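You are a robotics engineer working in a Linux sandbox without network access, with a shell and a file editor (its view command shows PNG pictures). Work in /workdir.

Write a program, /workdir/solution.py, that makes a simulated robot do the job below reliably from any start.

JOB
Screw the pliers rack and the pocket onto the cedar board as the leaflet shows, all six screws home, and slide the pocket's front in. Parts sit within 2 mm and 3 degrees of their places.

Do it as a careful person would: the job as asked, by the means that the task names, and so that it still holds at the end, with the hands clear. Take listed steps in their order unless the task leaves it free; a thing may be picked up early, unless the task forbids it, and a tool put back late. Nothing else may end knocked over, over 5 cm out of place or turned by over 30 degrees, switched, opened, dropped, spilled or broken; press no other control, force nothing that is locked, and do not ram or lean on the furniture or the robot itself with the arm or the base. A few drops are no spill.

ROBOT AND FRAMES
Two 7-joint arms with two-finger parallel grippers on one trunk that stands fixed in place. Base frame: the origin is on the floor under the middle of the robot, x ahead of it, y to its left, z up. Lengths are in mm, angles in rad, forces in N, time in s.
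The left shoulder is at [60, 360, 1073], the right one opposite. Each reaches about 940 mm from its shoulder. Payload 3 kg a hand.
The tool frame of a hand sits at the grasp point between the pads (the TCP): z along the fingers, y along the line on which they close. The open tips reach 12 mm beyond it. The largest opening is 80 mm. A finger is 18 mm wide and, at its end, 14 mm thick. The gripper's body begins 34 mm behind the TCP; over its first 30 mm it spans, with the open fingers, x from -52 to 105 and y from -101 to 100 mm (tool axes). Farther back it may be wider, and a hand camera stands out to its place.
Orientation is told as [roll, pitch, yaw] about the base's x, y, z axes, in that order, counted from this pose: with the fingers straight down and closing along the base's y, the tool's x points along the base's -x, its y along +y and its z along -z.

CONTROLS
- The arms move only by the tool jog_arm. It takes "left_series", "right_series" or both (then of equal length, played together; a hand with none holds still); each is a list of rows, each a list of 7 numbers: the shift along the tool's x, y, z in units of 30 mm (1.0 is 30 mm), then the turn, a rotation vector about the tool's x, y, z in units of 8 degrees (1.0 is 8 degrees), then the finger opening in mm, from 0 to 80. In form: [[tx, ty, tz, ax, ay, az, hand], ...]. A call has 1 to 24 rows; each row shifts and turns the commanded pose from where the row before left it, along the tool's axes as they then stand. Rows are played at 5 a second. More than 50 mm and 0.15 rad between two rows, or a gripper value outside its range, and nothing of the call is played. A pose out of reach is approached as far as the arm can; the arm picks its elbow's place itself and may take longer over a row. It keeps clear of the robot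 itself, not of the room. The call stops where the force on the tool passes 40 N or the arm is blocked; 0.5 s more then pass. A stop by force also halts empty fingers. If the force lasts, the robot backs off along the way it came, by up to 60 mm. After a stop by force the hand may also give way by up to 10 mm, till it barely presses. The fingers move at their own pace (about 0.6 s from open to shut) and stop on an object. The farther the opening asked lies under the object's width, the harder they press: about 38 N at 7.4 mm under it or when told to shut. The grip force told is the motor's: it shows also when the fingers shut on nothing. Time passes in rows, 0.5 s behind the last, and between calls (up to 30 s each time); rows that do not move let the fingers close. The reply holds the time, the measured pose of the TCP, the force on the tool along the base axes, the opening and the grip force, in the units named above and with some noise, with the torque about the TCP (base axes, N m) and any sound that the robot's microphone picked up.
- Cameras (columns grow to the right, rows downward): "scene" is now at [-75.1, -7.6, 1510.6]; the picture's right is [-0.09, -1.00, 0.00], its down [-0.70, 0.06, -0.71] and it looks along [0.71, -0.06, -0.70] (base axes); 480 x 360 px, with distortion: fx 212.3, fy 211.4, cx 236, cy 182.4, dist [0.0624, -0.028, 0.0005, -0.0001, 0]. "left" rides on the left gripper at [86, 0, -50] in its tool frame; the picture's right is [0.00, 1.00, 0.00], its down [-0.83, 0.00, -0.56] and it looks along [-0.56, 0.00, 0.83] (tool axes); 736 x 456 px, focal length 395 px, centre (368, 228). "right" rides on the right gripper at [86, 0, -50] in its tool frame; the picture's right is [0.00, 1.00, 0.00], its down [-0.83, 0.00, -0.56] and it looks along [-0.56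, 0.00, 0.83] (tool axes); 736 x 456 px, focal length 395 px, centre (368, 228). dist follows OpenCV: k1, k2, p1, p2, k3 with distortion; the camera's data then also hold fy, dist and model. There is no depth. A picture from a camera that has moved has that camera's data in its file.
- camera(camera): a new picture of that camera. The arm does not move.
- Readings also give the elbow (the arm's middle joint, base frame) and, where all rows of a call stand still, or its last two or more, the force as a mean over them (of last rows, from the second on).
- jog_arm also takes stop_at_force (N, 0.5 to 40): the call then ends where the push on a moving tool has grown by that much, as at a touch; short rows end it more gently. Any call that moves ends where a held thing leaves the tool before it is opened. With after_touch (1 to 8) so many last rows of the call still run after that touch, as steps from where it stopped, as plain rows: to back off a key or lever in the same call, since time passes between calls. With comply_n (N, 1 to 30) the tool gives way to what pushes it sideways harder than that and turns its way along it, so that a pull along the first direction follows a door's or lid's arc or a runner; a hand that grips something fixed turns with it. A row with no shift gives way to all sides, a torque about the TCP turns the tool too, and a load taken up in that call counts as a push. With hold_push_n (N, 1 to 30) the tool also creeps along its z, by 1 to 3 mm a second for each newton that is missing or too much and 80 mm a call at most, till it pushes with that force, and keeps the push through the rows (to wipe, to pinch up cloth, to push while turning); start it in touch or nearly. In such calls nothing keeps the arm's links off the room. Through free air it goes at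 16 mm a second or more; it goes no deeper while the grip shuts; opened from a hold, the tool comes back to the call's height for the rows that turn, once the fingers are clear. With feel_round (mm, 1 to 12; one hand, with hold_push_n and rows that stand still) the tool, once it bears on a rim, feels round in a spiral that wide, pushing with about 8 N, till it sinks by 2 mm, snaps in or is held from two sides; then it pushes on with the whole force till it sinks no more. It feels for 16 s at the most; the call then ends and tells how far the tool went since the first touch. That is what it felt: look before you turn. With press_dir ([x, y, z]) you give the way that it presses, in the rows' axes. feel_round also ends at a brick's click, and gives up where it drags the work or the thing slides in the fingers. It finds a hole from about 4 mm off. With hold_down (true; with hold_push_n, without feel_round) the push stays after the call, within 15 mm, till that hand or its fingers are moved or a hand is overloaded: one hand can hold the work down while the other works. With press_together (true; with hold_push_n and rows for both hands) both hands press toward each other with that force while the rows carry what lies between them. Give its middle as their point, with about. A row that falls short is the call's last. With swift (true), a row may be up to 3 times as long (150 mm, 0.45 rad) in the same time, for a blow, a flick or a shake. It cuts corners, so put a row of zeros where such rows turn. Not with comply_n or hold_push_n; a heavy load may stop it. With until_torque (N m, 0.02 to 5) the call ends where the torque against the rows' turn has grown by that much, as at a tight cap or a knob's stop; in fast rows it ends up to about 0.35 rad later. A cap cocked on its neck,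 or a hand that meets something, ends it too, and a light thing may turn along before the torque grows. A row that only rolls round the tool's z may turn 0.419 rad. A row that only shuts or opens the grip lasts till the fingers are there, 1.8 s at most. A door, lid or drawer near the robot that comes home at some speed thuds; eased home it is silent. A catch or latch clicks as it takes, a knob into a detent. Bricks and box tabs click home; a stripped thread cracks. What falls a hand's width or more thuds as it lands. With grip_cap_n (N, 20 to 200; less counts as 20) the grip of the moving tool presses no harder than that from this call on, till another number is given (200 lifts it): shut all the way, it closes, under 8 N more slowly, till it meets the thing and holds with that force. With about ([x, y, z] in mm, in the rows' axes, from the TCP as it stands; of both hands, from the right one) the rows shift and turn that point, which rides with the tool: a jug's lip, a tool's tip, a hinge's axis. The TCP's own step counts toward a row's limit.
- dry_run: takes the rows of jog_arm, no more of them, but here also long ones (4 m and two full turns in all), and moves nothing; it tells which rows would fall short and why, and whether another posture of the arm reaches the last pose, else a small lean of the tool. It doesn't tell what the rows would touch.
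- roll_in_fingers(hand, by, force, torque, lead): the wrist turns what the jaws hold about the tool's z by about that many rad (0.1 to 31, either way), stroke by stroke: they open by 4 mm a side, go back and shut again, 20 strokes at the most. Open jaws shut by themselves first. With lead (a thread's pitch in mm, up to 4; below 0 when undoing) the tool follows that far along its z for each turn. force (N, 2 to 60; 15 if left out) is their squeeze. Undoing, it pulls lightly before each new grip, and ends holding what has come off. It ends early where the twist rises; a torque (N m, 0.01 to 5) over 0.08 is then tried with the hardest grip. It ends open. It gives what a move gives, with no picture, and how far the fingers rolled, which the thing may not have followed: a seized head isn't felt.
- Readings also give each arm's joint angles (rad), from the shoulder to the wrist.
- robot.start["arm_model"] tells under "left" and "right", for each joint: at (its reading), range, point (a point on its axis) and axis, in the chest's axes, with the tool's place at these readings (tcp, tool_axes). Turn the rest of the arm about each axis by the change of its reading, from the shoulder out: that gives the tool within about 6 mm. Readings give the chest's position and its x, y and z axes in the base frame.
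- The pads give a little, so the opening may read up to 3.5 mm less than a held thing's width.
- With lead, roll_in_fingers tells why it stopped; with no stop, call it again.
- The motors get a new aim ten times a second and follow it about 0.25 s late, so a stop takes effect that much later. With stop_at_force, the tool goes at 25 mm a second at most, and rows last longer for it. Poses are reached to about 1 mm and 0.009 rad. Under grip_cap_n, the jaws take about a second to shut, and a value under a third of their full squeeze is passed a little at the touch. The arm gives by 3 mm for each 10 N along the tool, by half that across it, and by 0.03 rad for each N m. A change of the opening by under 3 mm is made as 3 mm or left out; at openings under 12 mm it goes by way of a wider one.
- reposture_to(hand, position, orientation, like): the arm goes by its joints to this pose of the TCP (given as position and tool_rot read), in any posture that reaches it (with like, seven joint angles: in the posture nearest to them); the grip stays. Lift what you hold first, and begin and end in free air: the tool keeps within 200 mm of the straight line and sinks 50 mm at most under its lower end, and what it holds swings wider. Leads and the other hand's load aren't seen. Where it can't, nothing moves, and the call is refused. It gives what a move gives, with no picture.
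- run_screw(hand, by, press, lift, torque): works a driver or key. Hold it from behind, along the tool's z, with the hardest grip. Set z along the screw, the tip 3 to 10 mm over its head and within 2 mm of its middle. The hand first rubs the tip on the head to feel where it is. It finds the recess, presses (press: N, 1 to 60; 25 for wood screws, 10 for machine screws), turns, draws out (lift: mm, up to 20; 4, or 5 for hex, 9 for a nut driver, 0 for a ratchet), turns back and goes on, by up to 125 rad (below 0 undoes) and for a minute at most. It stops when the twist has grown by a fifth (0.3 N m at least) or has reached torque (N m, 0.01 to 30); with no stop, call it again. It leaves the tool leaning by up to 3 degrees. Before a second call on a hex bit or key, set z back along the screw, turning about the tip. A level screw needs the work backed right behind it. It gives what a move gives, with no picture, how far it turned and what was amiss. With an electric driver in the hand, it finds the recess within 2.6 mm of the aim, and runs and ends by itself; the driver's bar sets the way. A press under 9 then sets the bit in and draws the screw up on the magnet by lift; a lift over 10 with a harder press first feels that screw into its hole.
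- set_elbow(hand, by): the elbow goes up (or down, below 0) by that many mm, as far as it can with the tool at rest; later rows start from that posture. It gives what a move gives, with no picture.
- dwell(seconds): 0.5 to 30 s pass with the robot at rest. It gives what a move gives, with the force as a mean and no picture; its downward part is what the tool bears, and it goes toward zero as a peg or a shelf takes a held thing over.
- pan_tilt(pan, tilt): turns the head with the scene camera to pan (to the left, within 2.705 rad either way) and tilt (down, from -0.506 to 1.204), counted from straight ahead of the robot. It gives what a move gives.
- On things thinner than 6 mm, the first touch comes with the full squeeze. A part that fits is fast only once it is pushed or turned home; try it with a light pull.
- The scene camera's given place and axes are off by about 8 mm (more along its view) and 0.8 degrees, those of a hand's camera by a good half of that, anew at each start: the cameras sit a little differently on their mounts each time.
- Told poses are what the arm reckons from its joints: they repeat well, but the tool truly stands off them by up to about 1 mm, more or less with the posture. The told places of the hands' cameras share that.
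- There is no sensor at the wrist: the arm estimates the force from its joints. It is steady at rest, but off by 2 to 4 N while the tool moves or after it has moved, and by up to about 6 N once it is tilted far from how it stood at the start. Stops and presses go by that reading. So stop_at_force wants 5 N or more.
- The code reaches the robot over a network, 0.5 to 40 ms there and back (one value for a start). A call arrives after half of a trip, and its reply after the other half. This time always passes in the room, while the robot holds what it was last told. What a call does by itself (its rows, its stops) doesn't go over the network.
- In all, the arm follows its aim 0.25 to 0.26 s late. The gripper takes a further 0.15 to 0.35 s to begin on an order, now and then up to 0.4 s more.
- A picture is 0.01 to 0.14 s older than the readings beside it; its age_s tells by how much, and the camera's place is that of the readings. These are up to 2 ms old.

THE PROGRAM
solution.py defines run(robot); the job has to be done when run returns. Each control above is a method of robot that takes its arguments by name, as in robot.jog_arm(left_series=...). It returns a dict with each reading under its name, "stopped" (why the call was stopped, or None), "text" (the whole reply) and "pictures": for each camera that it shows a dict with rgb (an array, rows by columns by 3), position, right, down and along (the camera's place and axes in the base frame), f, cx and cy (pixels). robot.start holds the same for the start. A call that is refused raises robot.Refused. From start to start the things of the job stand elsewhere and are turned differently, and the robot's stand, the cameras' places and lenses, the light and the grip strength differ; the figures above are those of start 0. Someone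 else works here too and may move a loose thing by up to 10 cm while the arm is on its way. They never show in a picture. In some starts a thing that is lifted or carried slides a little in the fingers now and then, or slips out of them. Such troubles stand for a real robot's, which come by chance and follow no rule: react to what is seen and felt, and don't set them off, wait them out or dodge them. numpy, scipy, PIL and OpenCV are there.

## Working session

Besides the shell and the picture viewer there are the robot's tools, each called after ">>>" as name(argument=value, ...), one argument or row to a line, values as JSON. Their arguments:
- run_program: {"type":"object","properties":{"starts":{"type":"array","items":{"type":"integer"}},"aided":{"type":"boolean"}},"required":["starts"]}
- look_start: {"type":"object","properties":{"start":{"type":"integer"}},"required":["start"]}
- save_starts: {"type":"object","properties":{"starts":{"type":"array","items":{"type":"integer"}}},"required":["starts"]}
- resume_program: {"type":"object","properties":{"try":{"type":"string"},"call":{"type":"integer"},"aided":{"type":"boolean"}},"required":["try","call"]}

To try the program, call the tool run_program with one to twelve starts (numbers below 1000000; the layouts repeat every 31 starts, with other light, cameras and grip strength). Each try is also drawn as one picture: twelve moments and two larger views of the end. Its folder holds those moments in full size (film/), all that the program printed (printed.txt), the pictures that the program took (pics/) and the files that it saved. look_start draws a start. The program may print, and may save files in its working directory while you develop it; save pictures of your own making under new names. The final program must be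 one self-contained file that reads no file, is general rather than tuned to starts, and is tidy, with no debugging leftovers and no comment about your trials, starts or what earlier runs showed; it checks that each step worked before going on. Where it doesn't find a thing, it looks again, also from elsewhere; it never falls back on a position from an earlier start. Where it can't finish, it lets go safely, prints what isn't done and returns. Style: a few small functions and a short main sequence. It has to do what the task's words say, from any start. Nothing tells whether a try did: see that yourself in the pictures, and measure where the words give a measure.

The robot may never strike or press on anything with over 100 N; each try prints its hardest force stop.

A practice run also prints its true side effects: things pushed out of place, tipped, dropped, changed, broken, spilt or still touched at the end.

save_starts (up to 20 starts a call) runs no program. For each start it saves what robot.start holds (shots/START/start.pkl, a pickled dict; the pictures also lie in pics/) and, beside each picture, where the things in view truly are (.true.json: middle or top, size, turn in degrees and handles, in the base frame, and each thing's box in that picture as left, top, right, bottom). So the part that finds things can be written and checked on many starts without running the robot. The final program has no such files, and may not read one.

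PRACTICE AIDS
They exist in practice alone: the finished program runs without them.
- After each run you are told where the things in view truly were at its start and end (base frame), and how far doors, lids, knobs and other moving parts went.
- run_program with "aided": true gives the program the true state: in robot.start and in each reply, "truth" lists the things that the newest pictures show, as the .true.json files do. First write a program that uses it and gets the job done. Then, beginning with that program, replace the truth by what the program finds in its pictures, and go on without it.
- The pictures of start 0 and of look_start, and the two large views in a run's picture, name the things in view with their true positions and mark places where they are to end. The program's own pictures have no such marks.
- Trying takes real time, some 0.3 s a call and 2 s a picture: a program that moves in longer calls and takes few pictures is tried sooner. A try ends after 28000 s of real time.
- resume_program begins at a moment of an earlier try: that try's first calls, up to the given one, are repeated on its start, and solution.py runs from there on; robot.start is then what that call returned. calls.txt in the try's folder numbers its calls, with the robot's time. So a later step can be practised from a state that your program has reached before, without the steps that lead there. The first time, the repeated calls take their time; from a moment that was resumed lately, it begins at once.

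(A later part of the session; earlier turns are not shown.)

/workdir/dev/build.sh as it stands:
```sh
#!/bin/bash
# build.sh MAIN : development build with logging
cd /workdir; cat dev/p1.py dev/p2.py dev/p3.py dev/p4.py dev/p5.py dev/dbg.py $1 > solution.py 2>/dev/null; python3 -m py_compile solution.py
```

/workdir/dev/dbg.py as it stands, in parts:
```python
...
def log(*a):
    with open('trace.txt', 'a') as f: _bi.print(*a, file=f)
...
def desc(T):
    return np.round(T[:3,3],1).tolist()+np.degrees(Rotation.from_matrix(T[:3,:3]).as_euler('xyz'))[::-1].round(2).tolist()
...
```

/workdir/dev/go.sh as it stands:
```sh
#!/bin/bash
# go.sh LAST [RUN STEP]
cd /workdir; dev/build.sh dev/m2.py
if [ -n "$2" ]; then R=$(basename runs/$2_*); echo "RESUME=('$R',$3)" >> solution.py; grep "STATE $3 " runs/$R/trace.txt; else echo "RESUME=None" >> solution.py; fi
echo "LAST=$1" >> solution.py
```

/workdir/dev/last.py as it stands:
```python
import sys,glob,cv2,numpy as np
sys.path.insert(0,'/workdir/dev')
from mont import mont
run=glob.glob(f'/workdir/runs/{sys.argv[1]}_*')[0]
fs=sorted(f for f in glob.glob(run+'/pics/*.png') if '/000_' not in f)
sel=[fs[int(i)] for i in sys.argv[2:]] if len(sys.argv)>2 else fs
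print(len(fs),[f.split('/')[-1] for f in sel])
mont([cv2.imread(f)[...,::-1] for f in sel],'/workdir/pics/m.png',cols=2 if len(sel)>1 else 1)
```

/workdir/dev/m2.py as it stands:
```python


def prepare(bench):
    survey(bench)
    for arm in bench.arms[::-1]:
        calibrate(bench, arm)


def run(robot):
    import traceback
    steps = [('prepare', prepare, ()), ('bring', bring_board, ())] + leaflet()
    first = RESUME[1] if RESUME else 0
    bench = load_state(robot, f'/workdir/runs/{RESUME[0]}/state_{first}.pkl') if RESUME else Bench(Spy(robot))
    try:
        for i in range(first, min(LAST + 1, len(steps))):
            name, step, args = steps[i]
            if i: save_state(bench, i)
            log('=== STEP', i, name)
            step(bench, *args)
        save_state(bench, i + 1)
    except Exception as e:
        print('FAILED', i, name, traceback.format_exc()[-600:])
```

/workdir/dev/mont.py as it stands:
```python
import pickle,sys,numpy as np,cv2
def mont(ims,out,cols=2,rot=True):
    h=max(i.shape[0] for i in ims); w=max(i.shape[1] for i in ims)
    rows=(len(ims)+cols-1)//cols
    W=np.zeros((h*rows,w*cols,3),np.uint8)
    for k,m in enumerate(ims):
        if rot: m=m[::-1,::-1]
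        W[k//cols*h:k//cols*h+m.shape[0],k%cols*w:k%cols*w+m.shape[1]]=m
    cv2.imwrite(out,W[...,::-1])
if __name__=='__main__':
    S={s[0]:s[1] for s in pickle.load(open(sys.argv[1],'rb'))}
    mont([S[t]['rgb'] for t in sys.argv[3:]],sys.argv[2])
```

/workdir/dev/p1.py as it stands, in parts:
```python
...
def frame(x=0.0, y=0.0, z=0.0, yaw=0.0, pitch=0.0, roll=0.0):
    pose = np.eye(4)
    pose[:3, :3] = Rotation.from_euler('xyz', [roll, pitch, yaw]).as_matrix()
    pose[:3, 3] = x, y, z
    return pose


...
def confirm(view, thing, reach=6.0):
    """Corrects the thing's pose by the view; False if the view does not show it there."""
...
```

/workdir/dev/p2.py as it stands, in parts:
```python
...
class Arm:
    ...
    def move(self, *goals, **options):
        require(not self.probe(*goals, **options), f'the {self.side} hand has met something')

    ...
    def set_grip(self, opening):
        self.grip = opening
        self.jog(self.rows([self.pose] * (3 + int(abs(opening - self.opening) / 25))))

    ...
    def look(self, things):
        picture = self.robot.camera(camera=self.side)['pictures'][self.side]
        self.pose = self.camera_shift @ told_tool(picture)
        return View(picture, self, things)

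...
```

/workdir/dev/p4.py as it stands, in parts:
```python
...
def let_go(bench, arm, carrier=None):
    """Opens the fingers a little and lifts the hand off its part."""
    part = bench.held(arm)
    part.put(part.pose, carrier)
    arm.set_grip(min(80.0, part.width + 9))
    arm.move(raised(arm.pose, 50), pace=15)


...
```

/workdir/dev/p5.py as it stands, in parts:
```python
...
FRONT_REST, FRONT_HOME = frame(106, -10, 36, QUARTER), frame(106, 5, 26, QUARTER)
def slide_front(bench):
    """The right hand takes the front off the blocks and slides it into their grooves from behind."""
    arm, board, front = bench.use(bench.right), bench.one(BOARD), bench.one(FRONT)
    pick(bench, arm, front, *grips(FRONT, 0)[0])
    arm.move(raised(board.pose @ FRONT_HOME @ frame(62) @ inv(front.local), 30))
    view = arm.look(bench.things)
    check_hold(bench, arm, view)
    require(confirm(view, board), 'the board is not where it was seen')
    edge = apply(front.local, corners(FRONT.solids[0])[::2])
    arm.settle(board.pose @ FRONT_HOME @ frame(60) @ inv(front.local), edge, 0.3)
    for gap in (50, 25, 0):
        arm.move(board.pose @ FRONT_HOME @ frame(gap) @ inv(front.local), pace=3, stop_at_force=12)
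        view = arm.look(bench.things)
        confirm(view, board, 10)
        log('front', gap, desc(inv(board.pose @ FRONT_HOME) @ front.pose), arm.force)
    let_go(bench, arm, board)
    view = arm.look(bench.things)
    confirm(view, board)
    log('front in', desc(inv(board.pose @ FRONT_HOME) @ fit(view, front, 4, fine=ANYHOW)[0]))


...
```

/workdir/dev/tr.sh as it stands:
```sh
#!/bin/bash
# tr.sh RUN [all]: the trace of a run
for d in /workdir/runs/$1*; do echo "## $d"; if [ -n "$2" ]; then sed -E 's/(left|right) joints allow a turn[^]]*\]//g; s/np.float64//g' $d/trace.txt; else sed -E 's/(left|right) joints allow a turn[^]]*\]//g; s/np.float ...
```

```bash
cd /workdir; dev/tr.sh 023 | grep -v "  head" | cut -c1-150 | sed '/STEP 15/,$d' ;  dev/tr.sh 023 all | sed -n '/STEP 15/,$p' | cut -c1-200;  python3 dev/last.py 023 -7 -5 -4 -3 -2 -1
```

```text
## /workdir/runs/023_start26
STATE 10 after call 292
=== STEP 10 a screw of the left block
driver [0.5, -0.0, 0.1, 0.0, -0.15, -0.02] tip in tool [62.25, 0.12, 187.38]
confirm screw stand [662.2, -253.3, 740.0, -126.77] [0.15 0.   1.   0.82]
   picking -2.9449420039354663
   picking -3.0470423427348123
   picking -3.0453283116114562
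driver [-0.5, -0.3, 0.0, -0.0, 0.15, -0.08] tip in tool [62.74, -0.15, 187.18]
confirm screw stand [660.2, -252.3, 740.0, -126.92] [2.26 0.   0.99 0.83]
driver [0.0, 0.1, -0.1, 0.0, -0.0, 0.04] tip in tool [62.77, -0.03, 187.32]
confirm board [664.8, 12.4, 739.4, -101.08] [1.77 0.   0.86 0.77]
confirm grooved block [652.1, -52.4, 755.4, -10.62] [0.12 0.01 0.88 0.52]
  #310 jog_arm {'right': 24, 'stop_at_force': 7} t=454.6 | [651.5, -51.8, 980.2] [-0.005, -0.323, 0.48] F[1.0, 1.9, 0.6] T[-0.35, 0.17, -0.15] o42.0 g
   rests [-0.3 -0.3  7.2]
   driving 12 [ 0.2 -0.1  6.3] -0.07
   driving 12 [-0.3 -0.2  5.5] -0.05
   driving 12 [-0.1  0.   4.5] -0.07
   driving 12 [-0.2  0.1  4. ] -0.12
   driving 12 [-0.1 -0.3  3.6] -0.1
   driving 16 [ 0.1 -0.2  2.3] 0.1
   driving 16 [-0.2 -0.2  1.3] 0.12
   driving 16 [ 0.4 -0.1  0.4] 0.05
   driving 16 [ 0.2 -0.2 -0.3] 0.02
   driving 16 [ 0.2 -0.  -0.9] 0.16
   driving 16 [ 0.1 -0.  -1.4] 0.12
   driving 16 [ 0.5 -0.2 -1.8] 0.1
   driving 22 [ 0.1  0.1 -2.5] 0.2
   driving 22 [ 0.3 -0.  -2.6] 0.27
screwed [10.24  0.44  0.29]
driver [-0.5, -0.1, 0.1, -0.0, 0.13, -0.02] tip in tool [63.17, -0.09, 187.06]
confirm board [664.6, 12.1, 739.5, -101.15] [0.4  0.   0.86 0.76]
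confirm grooved block [651.7, -52.7, 755.5, -10.99] [0.06 0.01 0.9  0.45]
STATE 11 after call 327
=== STEP 11 placing the right block
confirm grooved block [827.9, 341.1, 740.0, 154.95] [0.48 0.   0.97 0.76]
grasp [-0.1, -0.7, 0.0, 0.03, 0.0, 0.0] [0.1, -0.5, -0.5, 0.03, 0.15, 0.09] 0.88
hold grooved block [-0.4, 0.0, -0.2, -0.02, 0.4, 0.01] 0.85 0.81
confirm board [665.0, 13.9, 739.4, -101.19] [1.91 0.   0.93 0.7 ]
proud 0.18 ((0.8294731341791142), (0.26841889064178304))
confirm board [665.2, 13.4, 739.6, -101.23] [0.57 0.   0.9  0.76]
mounted grooved block [-0.7, 0.3, -0.5, 0.03, -0.17, 0.29] [0.77 0.69 0.96]
STATE 12 after call 347
=== STEP 12 a screw of the right block
driver [0.1, -0.1, 0.0, -0.0, -0.03, -0.05] tip in tool [63.05, -0.23, 187.07]
confirm screw stand [660.1, -252.1, 740.0, -126.95] [0.23 0.   0.9  0.83]
   picking -3.008072832251628
   picking -3.20789436892062
   picking -3.206350216245596
driver [-1.2, -0.1, 0.3, -0.0, 0.35, -0.03] tip in tool [64.07, -0.33, 186.38]
confirm screw stand [659.3, -251.1, 740.0, -127.85] [1.27 0.02 0.89 0.83]
driver [0.1, 0.1, -0.1, 0.0, -0.04, 0.03] tip in tool [63.98, -0.25, 186.53]
confirm board [664.4, 12.2, 739.0, -101.1] [1.63 0.   0.88 0.82]
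confirm grooved block [636.4, -131.3, 755.0, 168.76] [0.22 0.   0.81 0.6 ]
  #370 jog_arm {'right': 24, 'stop_at_force': 7} t=543.0 | [636.4, -131.0, 980.0] [0.002, -0.327, 0.373] F[0.9, 1.8, 0.0] T[-0.23, 0.28, -0.07] o42.0 
   rests [-0.6 -0.   7.8]
   driving 12 [-0.2 -0.1  6.9] -0.12
   driving 12 [-0.9 -0.6  6.1] -0.09
   driving 12 [-0.9 -0.8  5.2] -0.07
   driving 12 [-0.7 -0.5  4.8] -0.05
   driving 12 [-0.8 -0.5  4.3] -0.05
   driving 12 [-0.8 -0.3  3.7] -0.02
   driving 16 [-0.6 -0.7  3. ] -0.01
   driving 16 [-0.7 -0.6  1.6] 0.25
   driving 16 [-0.8 -0.6  0.6] 0.23
   driving 16 [-0.1 -0.4  0.2] 0.23
   driving 16 [ 0.2 -0.4 -0.5] 0.07
   driving 16 [ 0.  -0.6 -1.2] -0.14
   driving 16 [-0.1 -0.6 -1.5] 0.1
   driving 22 [ 0.2 -0.6 -1.6] 0.29
screwed [10.76  1.37  0.42]
driver [-1.7, 0.1, -0.1, -0.0, 0.49, -0.01] tip in tool [65.59, -0.18, 186.04]
confirm board [664.2, 12.4, 739.0, -101.26] [0.34 0.   0.88 0.81]
confirm grooved block [635.7, -130.9, 755.0, 167.62] [0.12 0.02 0.84 0.56]
STATE 13 after call 387
=== STEP 13 putting the driver back
driver [0.0, 0.1, -0.0, 0.0, -0.01, 0.03] tip in tool [65.58, -0.09, 186.09]
confirm tool block [823.2, -315.0, 740.0, -123.45] [0.46 0.   0.86 0.88]
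returned -0.0024702129696834163
STATE 14 after call 405
=== STEP 14 fetching the front
park pocket front [914.2, 352.8, 740.0, 96.99, 0.0, 0.0] [800.0, 360.0, 740.0, 90.0, 0.0, 0.0]
confirm pocket front [914.4, 355.5, 740.0, 97.39] [2.78 0.01 0.86 0.43]
grasp [1.7, 0.1, 0.0, 0.33, 0.0, 0.0] [1.1, 0.6, -0.3, 0.37, 0.06, -0.01] 0.81
hold pocket front [-1.1, -1.6, -1.0, -1.34, 0.15, 0.5] 0.64 0.89
confirm pocket front [799.5, 360.6, 740.0, 91.21] [0.76 0.02 0.88 0.28]
grasp [1.0, 0.3, 0.0, -0.28, 0.0, 0.0] [0.8, -0.1, 0.5, 0.18, -0.26, -0.12] 0.81
hold pocket front [-1.0, -0.9, -1.6, -0.88, 1.27, 0.74] 0.81 0.88
confirm board [664.9, 13.7, 739.5, -101.34] [1.52 0.   0.93 0.65]
proud 0.2 ((1.2714153750761), (0.32689098812079465))
confirm board [665.1, 13.4, 739.6, -101.3] [0.3  0.   0.87 0.53]
mounted pocket front [0.1, -0.5, -0.8, -0.09, 0.56, -0.01] [0.64 1.11 0.92]
STATE 15 after call 439
=== STEP 15 sliding the front in
  #440 jog_arm {'left': 18} t=642.9 | [561.5, 449.7, 1080.3] [-0.002, 0.0, -0.007] F[-1.7, -0.4, -0.5] T[0.16, -0.22, 0.05] o19.0 g0.0 
  #441 jog_arm {'right': 15} t=647.4 | [661.0, -92.9, 841.6] [0.0, -0.002, 1.377] F[1.7, 0.6, -0.7] T[-0.13, 0.35, -0.11] o33.7 g0.1 
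  #442 camera {'camera': 'right'} t=None
confirm pocket front [634.7, -90.2, 775.6, -11.38] [1.64 0.   0.69 0.92]
  #443 jog_arm {'right': 4} t=648.8 | [661.8, -95.3, 820.5] [0.0, -0.002, 1.377] F[1.5, 0.4, 1.6] T[-0.23, 0.38, -0.26] o33.7 g0.1 
  #444 jog_arm {'right': 4} t=650.2 | [662.3, -96.4, 800.6] [0.0, -0.002, 1.368] F[1.2, 0.0, 1.6] T[-0.11, 0.15, -0.03] o33.7 g0.0 
  #445 jog_arm {'right': 4, 'stop_at_force': 15} t=651.5 | [662.5, -95.5, 795.2] [0.0, -0.002, 1.368] F[1.2, 0.1, 1.6] T[-0.01, 0.18, 0.02] o33.7 g0.0 
  #446 jog_arm {'right': 4} t=653.2 | [662.4, -95.1, 795.5] [-0.002, 0.003, 1.374] F[0.3, 0.1, 0.2] T[-0.21, 0.1, 0.07] o8.9 g39.6 
  #447 camera {'camera': 'right'} t=None
grasp [0.0, 0.8, 0.0, 0.36, 0.0, 0.0] [-0.3, 0.0, -0.4, 0.35, 0.1, 0.1] 0.68
  #448 jog_arm {'right': 6} t=655.0 | [662.7, -94.9, 835.0] [-0.002, 0.003, 1.374] F[1.5, 0.8, -1.5] T[-0.21, 0.04, 0.01] o8.9 g40.3 
  #449 jog_arm {'right': 3} t=656.1 | [737.7, -109.5, 815.8] [0.0, 0.007, 1.366] F[0.4, 0.6, 0.4] T[-0.2, 0.22, -0.13] o8.9 g39.9 
  #450 camera {'camera': 'right'} t=None
hold pocket front [-0.4, 0.5, -0.8, 0.24, 1.25, -0.13] 0.73 0.86
confirm board [665.1, 12.3, 738.9, -101.39] [1.35 0.   0.82 0.54]
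  #451 jog_arm {'right': 5} t=657.8 | [735.2, -111.2, 786.5] [-0.021, 0.0, 1.366] F[0.6, 1.1, 0.9] T[-0.09, 0.3, -0.07] o8.9 g40.3 
  #452 jog_arm {'right': 3} t=658.9 | [735.3, -111.2, 786.2] [-0.021, 0.0, 1.358] F[0.8, 0.5, 0.3] T[-0.14, 0.01, 0.04] o8.9 g39.8 
  #453 jog_arm {'right': 3} t=660.0 | [734.8, -111.0, 785.9] [-0.028, 0.0, 1.358] F[0.7, 0.8, 0.4] T[-0.12, 0.14, -0.19] o8.9 g40.1 
  #454 jog_arm {'right': 3} t=661.1 | [734.9, -110.4, 787.4] [-0.026, -0.009, 1.366] F[0.8, 0.4, -0.5] T[0.01, 0.17, -0.02] o8.9 g39.7 
  #455 jog_arm {'right': 3} t=662.2 | [735.7, -110.7, 785.9] [-0.019, 0.002, 1.358] F[1.2, 1.9, 0.5] T[-0.25, 0.14, -0.13] o8.9 g39.9 
  #456 jog_arm {'right': 3} t=663.4 | [735.2, -110.7, 786.0] [-0.026, 0.0, 1.363] F[0.3, 1.6, 0.9] T[-0.45, 0.01, -0.21] o8.9 g40.2 
  #457 jog_arm {'right': 5, 'stop_at_force': 12} t=664.9 | [725.2, -109.1, 786.2] [-0.028, 0.0, 1.363] F[1.5, 2.0, -0.9] T[-0.38, 0.1, -0.03] o8.9 g39.9 
  #458 camera {'camera': 'right'} t=None
confirm board [664.4, 12.7, 739.1, -101.76] [0.8  0.01 0.85 0.38]
front 50 [51.7, -0.2, -0.0, 0.4, -0.24, 0.07] [1.5, 2.0, -0.9]
  #459 jog_arm {'right': 10, 'stop_at_force': 12} t=667.6 | [699.1, -103.6, 786.2] [-0.019, 0.005, 1.354] F[1.2, 1.1, -2.9] T[-0.17, 0.17, -0.06] o8.9 g40.2 
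  #460 camera {'camera': 'right'} t=None
confirm board [657.8, 14.3, 739.0, -103.75] [6.84 0.03 0.79 0.5 ]
front 25 [35.3, 1.2, -0.1, 1.9, 0.28, -0.14] [1.2, 1.1, -2.9]
  #461 jog_arm {'right': 13, 'stop_at_force': 12} t=670.8 | [665.0, -97.5, 786.5] [-0.025, 0.002, 1.321] F[2.2, 0.6, -4.4] T[-0.22, 0.1, -0.3] o8.9 g40.1 
  #462 camera {'camera': 'right'} t=None
confirm board [668.2, 8.6, 739.8, -106.32] [11.88  0.04  0.18  0.16]
front 0 [0.5, -0.0, 0.0, 0.03, -0.02, 0.01] [2.2, 0.6, -4.4]
  #463 jog_arm {'right': 3} t=672.3 | [665.1, -97.7, 787.5] [-0.021, -0.007, 1.321] F[1.0, 0.3, -0.3] T[-0.07, 0.33, -0.26] o18.9 g0.0 
  #464 jog_arm {'right': 5} t=673.8 | [665.0, -97.6, 837.4] [-0.021, -0.007, 1.321] F[0.0, 1.2, 0.6] T[-0.34, 0.05, -0.07] o18.9 g0.0 
  #465 camera {'camera': 'right'} t=None
confirm board [662.8, 11.3, 739.6, -105.93] [5.82 0.04 0.22 0.22]
front in [1.1, 0.0, -1.3, -0.98, 3.04, 0.06]
STATE 16 after call 465
28 ['499_right.png', '507_right.png', '515_right.png', '517_right.png', '519_right.png', '522_right.png']
```

View /workdir/pics/m.png

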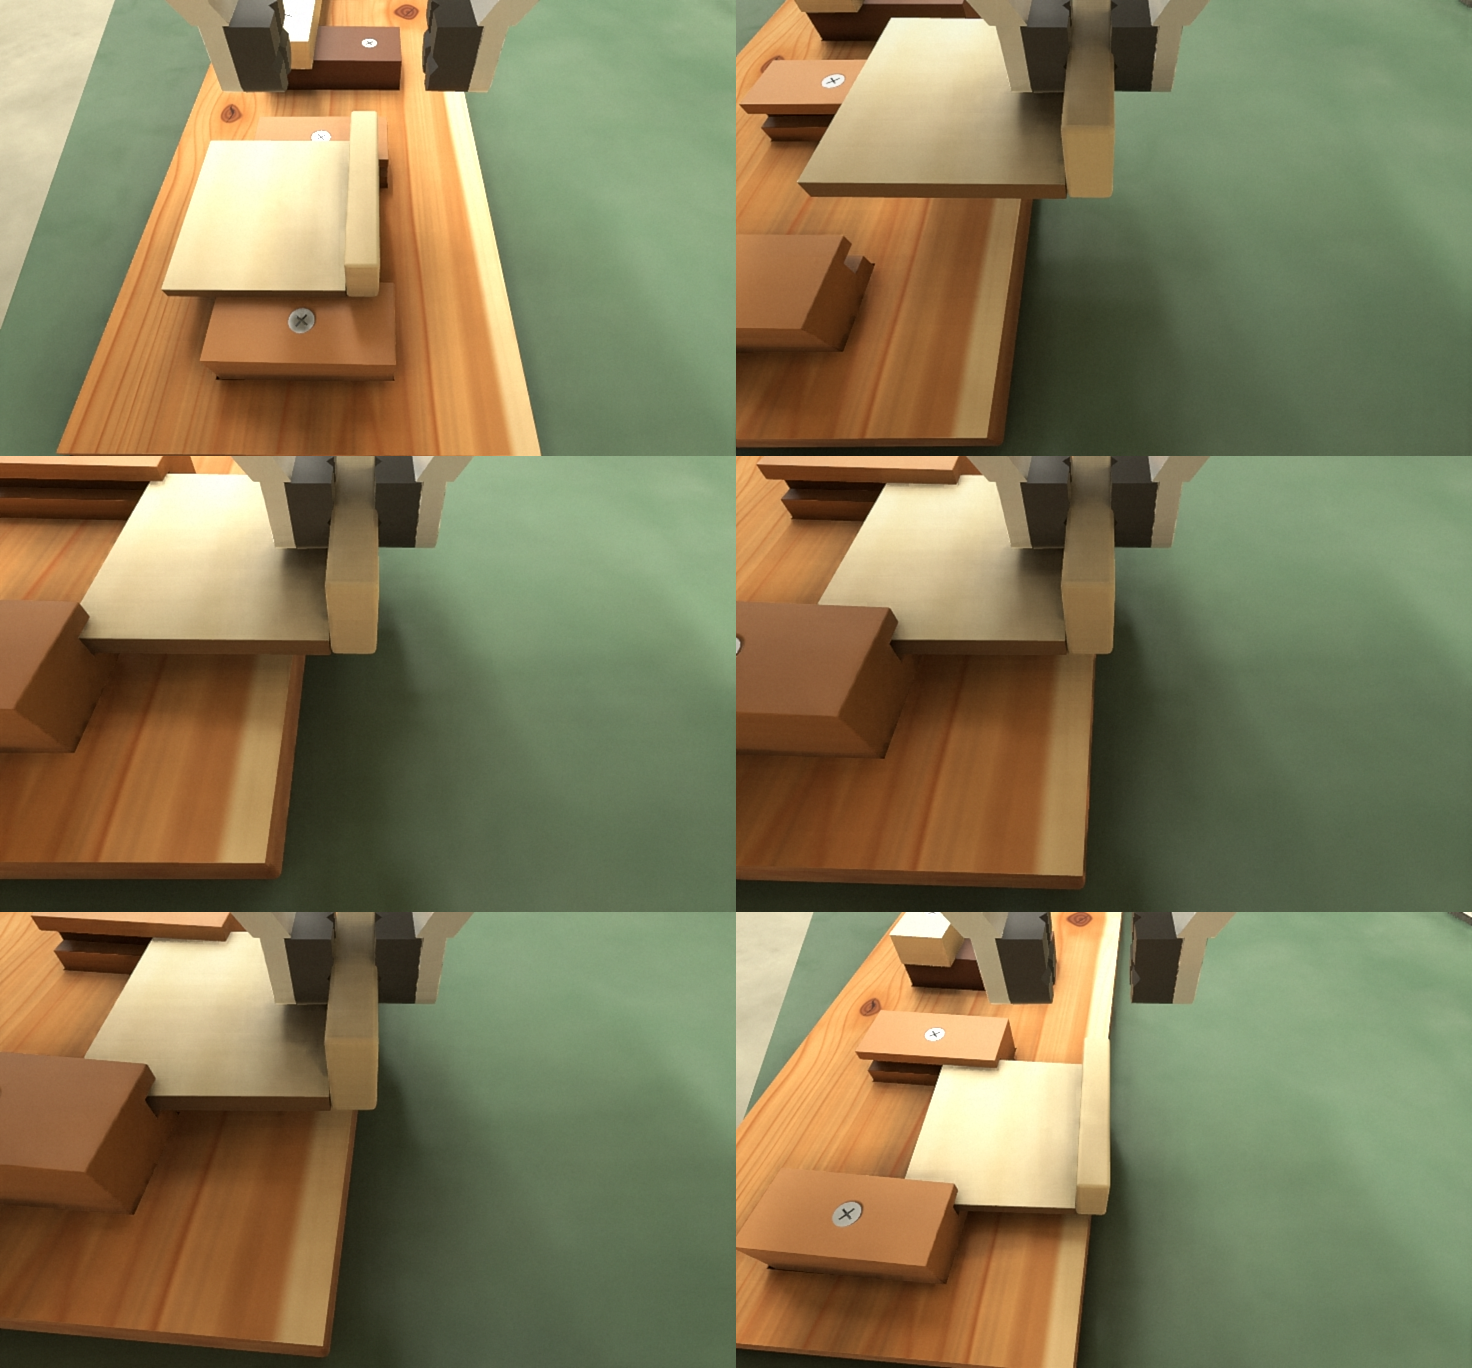

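```bash
cd /workdir; python3 - <<'E'
p='dev/p5.py'; s=open(p).read()
old=s[s.index("    for gap in (50, 25, 0):"):s.index("    let_go(bench, arm, board)")]
new='''    arm.move(board.pose @ FRONT_HOME @ frame(42) @ inv(front.local), pace=3, stop_at_force=12)
    arm.set_grip(20)
    for gap in (30, 20, 10, 0, -5, -7):
        arm.move(board.pose @ FRONT_HOME @ frame(gap) @ inv(front.local), pace=3, stop_at_force=12)
        view = arm.look(bench.things)
        confirm(view, board, 10)
        log('front', gap, desc(inv(board.pose @ FRONT_HOME) @ front.pose), arm.force)
'''
s=s.replace(old,new)
open(p,'w').write(s)
E
dev/go.sh 15 023 15
```

```text
STATE 15 after call 439
```

>>> resume_program(
  try="023_start26",
  call=439,
)

```text
start 26: the program ran to its end; ended at 677 s after 33 calls; force stops 0; side effects: none; picture: runs/024_start26/film.png
truly, at the start (base frame, mm): cedar board middle [785.0, 77.0, 749.0], turned -102.0 degrees; walnut spacer middle [588.0, 258.0, 750.0], turned -148.0 degrees; walnut spacer middle [630.0, 381.0, 750.0], turned -155.0 degrees; pliers bar middle [590.0, 88.0, 747.0], turned -95.0 degrees; grooved cherry block middle [731.0, 343.0, 750.0], turned 163.0 degrees; grooved cherry block middle [828.0, 340.0, 750.0], turned -25.0 degrees; pocket front middle [915.0, 355.0, 750.0], turned 7.0 degrees; wood screw middle [673.0, -222.0, 761.0], turned -129.0 degrees; wood screw middle [654.0, -245.0, 761.0], turned -129.0 degrees; wood screw middle [636.0, -269.0, 761.0], turned -129.0 degrees; wood screw middle [697.0, -241.0, 761.0], turned -129.0 degrees; wood screw middle [678.0, -264.0, 761.0], turned -129.0 degrees; wood screw middle [659.0, -287.0, 761.0], turned -129.0 degrees; screw stand middle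 [666.0, -254.0, 754.0], turned -129.0 degrees; cross screwdriver middle [801.0, -349.0, 841.0], turned -123.0 degrees; electric cross screwdriver middle [846.0, -279.0, 899.0], turned -123.0 degrees
truly, at the end (base frame, mm): cedar board middle [657.0, 15.0, 749.0], turned -104.0 degrees; walnut spacer middle [692.0, 156.0, 766.0], turned 166.0 degrees; walnut spacer middle [659.0, 20.0, 766.0], turned 166.0 degrees; pliers bar middle [656.0, 93.0, 783.0], turned -104.0 degrees; grooved cherry block middle [642.0, -49.0, 766.0], turned 166.0 degrees; grooved cherry block middle [623.0, -127.0, 766.0], turned -15.0 degrees; pocket front middle [637.0, -89.0, 775.0], turned -103.0 degrees; wood screw middle [678.0, 15.0, 760.0], turned 21.0 degrees; wood screw middle [642.0, -49.0, 760.0], turned 25.0 degrees; wood screw middle [622.0, -127.0, 760.0], turned 38.0 degrees; screw stand middle [660.0, -251.0, 754.0], turned -128.0 degrees; tool block middle [824.0, -315.0, 775.0], turned -123.0 degrees; cross screwdriver middle [801.0, -349.0, 841.0], turned -123.0 degrees
truly, parts that move: way bar (green end pushed in: it drives in; red: o slides from -5 (shut) to 5 (open) mm: 5 at the start, 5 to 5 on the way, 5 at the end; electric cross screwdriver shaft turns from 0 (shut) to 360 (open) degrees: -12503.3 at the start, -18078.4 to -12503.3 on the way, -18078.4 at the end
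```

```bash
cd /workdir; dev/tr.sh 024 all | sed -n '/hold pocket/,$p' | grep -v camera | cut -c1-200;  python3 dev/last.py 024 -7 -5 -3 -1
```

```text
hold pocket front [-0.8, 0.9, -1.2, 0.58, 0.83, -0.27] 0.77 0.89
confirm board [664.9, 12.4, 738.9, -101.38] [1.26 0.   0.83 0.65]
  #451 jog_arm {'right': 4} t=657.1 | [735.2, -110.4, 787.0] [-0.014, -0.007, 1.363] F[0.8, 1.1, 1.0] T[-0.23, 0.15, -0.05] o9.0 g40.3 
  #452 jog_arm {'right': 3} t=658.2 | [734.9, -110.9, 786.5] [-0.01, -0.016, 1.363] F[0.1, 0.9, 1.3] T[-0.2, -0.04, -0.18] o9.0 g39.8 
  #453 jog_arm {'right': 3} t=659.3 | [735.3, -111.4, 786.3] [-0.014, -0.007, 1.363] F[1.2, 1.1, 0.6] T[-0.22, 0.08, -0.09] o9.0 g40.2 
  #454 jog_arm {'right': 3} t=660.4 | [735.2, -110.2, 785.7] [-0.014, -0.007, 1.363] F[0.3, 0.8, 1.4] T[-0.24, 0.13, 0.03] o9.0 g40.1 
  #455 jog_arm {'right': 3} t=661.6 | [735.0, -111.4, 786.6] [-0.012, -0.014, 1.363] F[0.5, 1.2, 0.0] T[-0.17, 0.02, -0.17] o9.0 g40.4 
  #456 jog_arm {'right': 7, 'stop_at_force': 12} t=663.5 | [717.8, -107.4, 786.4] [-0.016, -0.007, 1.362] F[1.1, 1.5, -0.1] T[-0.28, 0.19, -0.16] o9.0 g40.0 
  #457 jog_arm {'right': 3} t=664.8 | [717.8, -107.4, 786.5] [-0.016, -0.007, 1.362] F[1.0, 1.4, 0.5] T[-0.26, 0.16, -0.16] o20.0 g0.2 
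  #458 jog_arm {'right': 6, 'stop_at_force': 12} t=666.5 | [704.5, -104.9, 786.4] [-0.016, -0.007, 1.363] F[0.0, 0.8, -1.0] T[-0.03, 0.06, -0.11] o20.0 g0.1 
confirm board [659.4, 14.2, 739.0, -103.23] [5.83 0.03 0.79 0.52]
front 30 [38.3, 0.8, -0.0, 1.79, -0.15, -0.01] [0.0, 0.8, -1.0]
  #460 jog_arm {'right': 8, 'stop_at_force': 12} t=668.8 | [686.7, -102.8, 786.1] [-0.014, -0.016, 1.333] F[1.1, 0.8, 0.6] T[-0.24, 0.15, -0.08] o20.0 g0.1 
confirm board [658.9, 14.0, 739.0, -103.22] [0.48 0.   0.81 0.62]
front 20 [20.5, -0.4, -0.3, 0.16, -0.04, 0.5] [1.1, 0.8, 0.6]
  #462 jog_arm {'right': 5, 'stop_at_force': 12} t=670.4 | [676.9, -100.3, 786.2] [-0.012, -0.007, 1.328] F[1.6, 1.2, 0.7] T[-0.23, 0.2, -0.06] o20.0 g0.0 
confirm board [658.9, 14.3, 739.1, -103.2] [0.29 0.   0.78 0.41]
front 10 [10.6, -0.0, -0.1, -0.22, 0.12, -0.08] [1.6, 1.2, 0.7]
  #464 jog_arm {'right': 5, 'stop_at_force': 12} t=672.1 | [666.6, -97.6, 785.9] [-0.01, -0.007, 1.328] F[0.9, 0.1, 1.6] T[-0.03, 0.37, -0.26] o20.0 g0.0 
confirm board [658.8, 14.3, 739.1, -103.16] [0.15 0.   0.78 0.45]
front 0 [-0.1, 0.2, -0.3, -0.27, 0.13, -0.09] [0.9, 0.1, 1.6]
  #466 jog_arm {'right': 3, 'stop_at_force': 12} t=673.3 | [662.0, -96.5, 787.2] [-0.012, -0.007, 1.335] F[0.1, 0.7, 0.8] T[-0.05, 0.05, -0.1] o20.0 g0.0 
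confirm board [658.8, 14.2, 739.1, -103.15] [0.15 0.   0.76 0.38]
front -5 [-4.8, -0.1, 0.8, 0.18, 0.1, -0.07] [0.1, 0.7, 0.8]
  #468 jog_arm {'right': 2, 'stop_at_force': 12} t=674.3 | [660.3, -96.0, 785.9] [-0.012, -0.007, 1.335] F[0.8, 0.2, 1.2] T[-0.06, 0.1, -0.04] o20.2 g0.7 
confirm board [658.0, 14.6, 739.0, -103.39] [0.91 0.   0.74 0.37]
front -7 [-5.3, 0.0, -0.2, 0.44, 0.1, -0.08] [0.8, 0.2, 1.2]
  #470 jog_arm {'right': 3} t=675.6 | [660.3, -95.9, 785.9] [-0.012, -0.007, 1.335] F[0.8, 0.2, 1.1] T[-0.06, 0.1, -0.06] o20.2 g0.2 
  #471 jog_arm {'right': 5} t=677.1 | [658.8, -96.3, 835.7] [-0.014, -0.007, 1.329] F[0.4, 2.2, 0.4] T[-0.24, 0.0, -0.09] o20.0 g0.1 
confirm board [657.6, 14.6, 739.1, -103.71] [0.39 0.01 0.72 0.66]
front in [-10.0, 0.3, -2.1, 0.38, 0.62, -0.48]
STATE 16 after call 472
11 ['517_right.png', '521_right.png', '525_right.png', '530_right.png']
```

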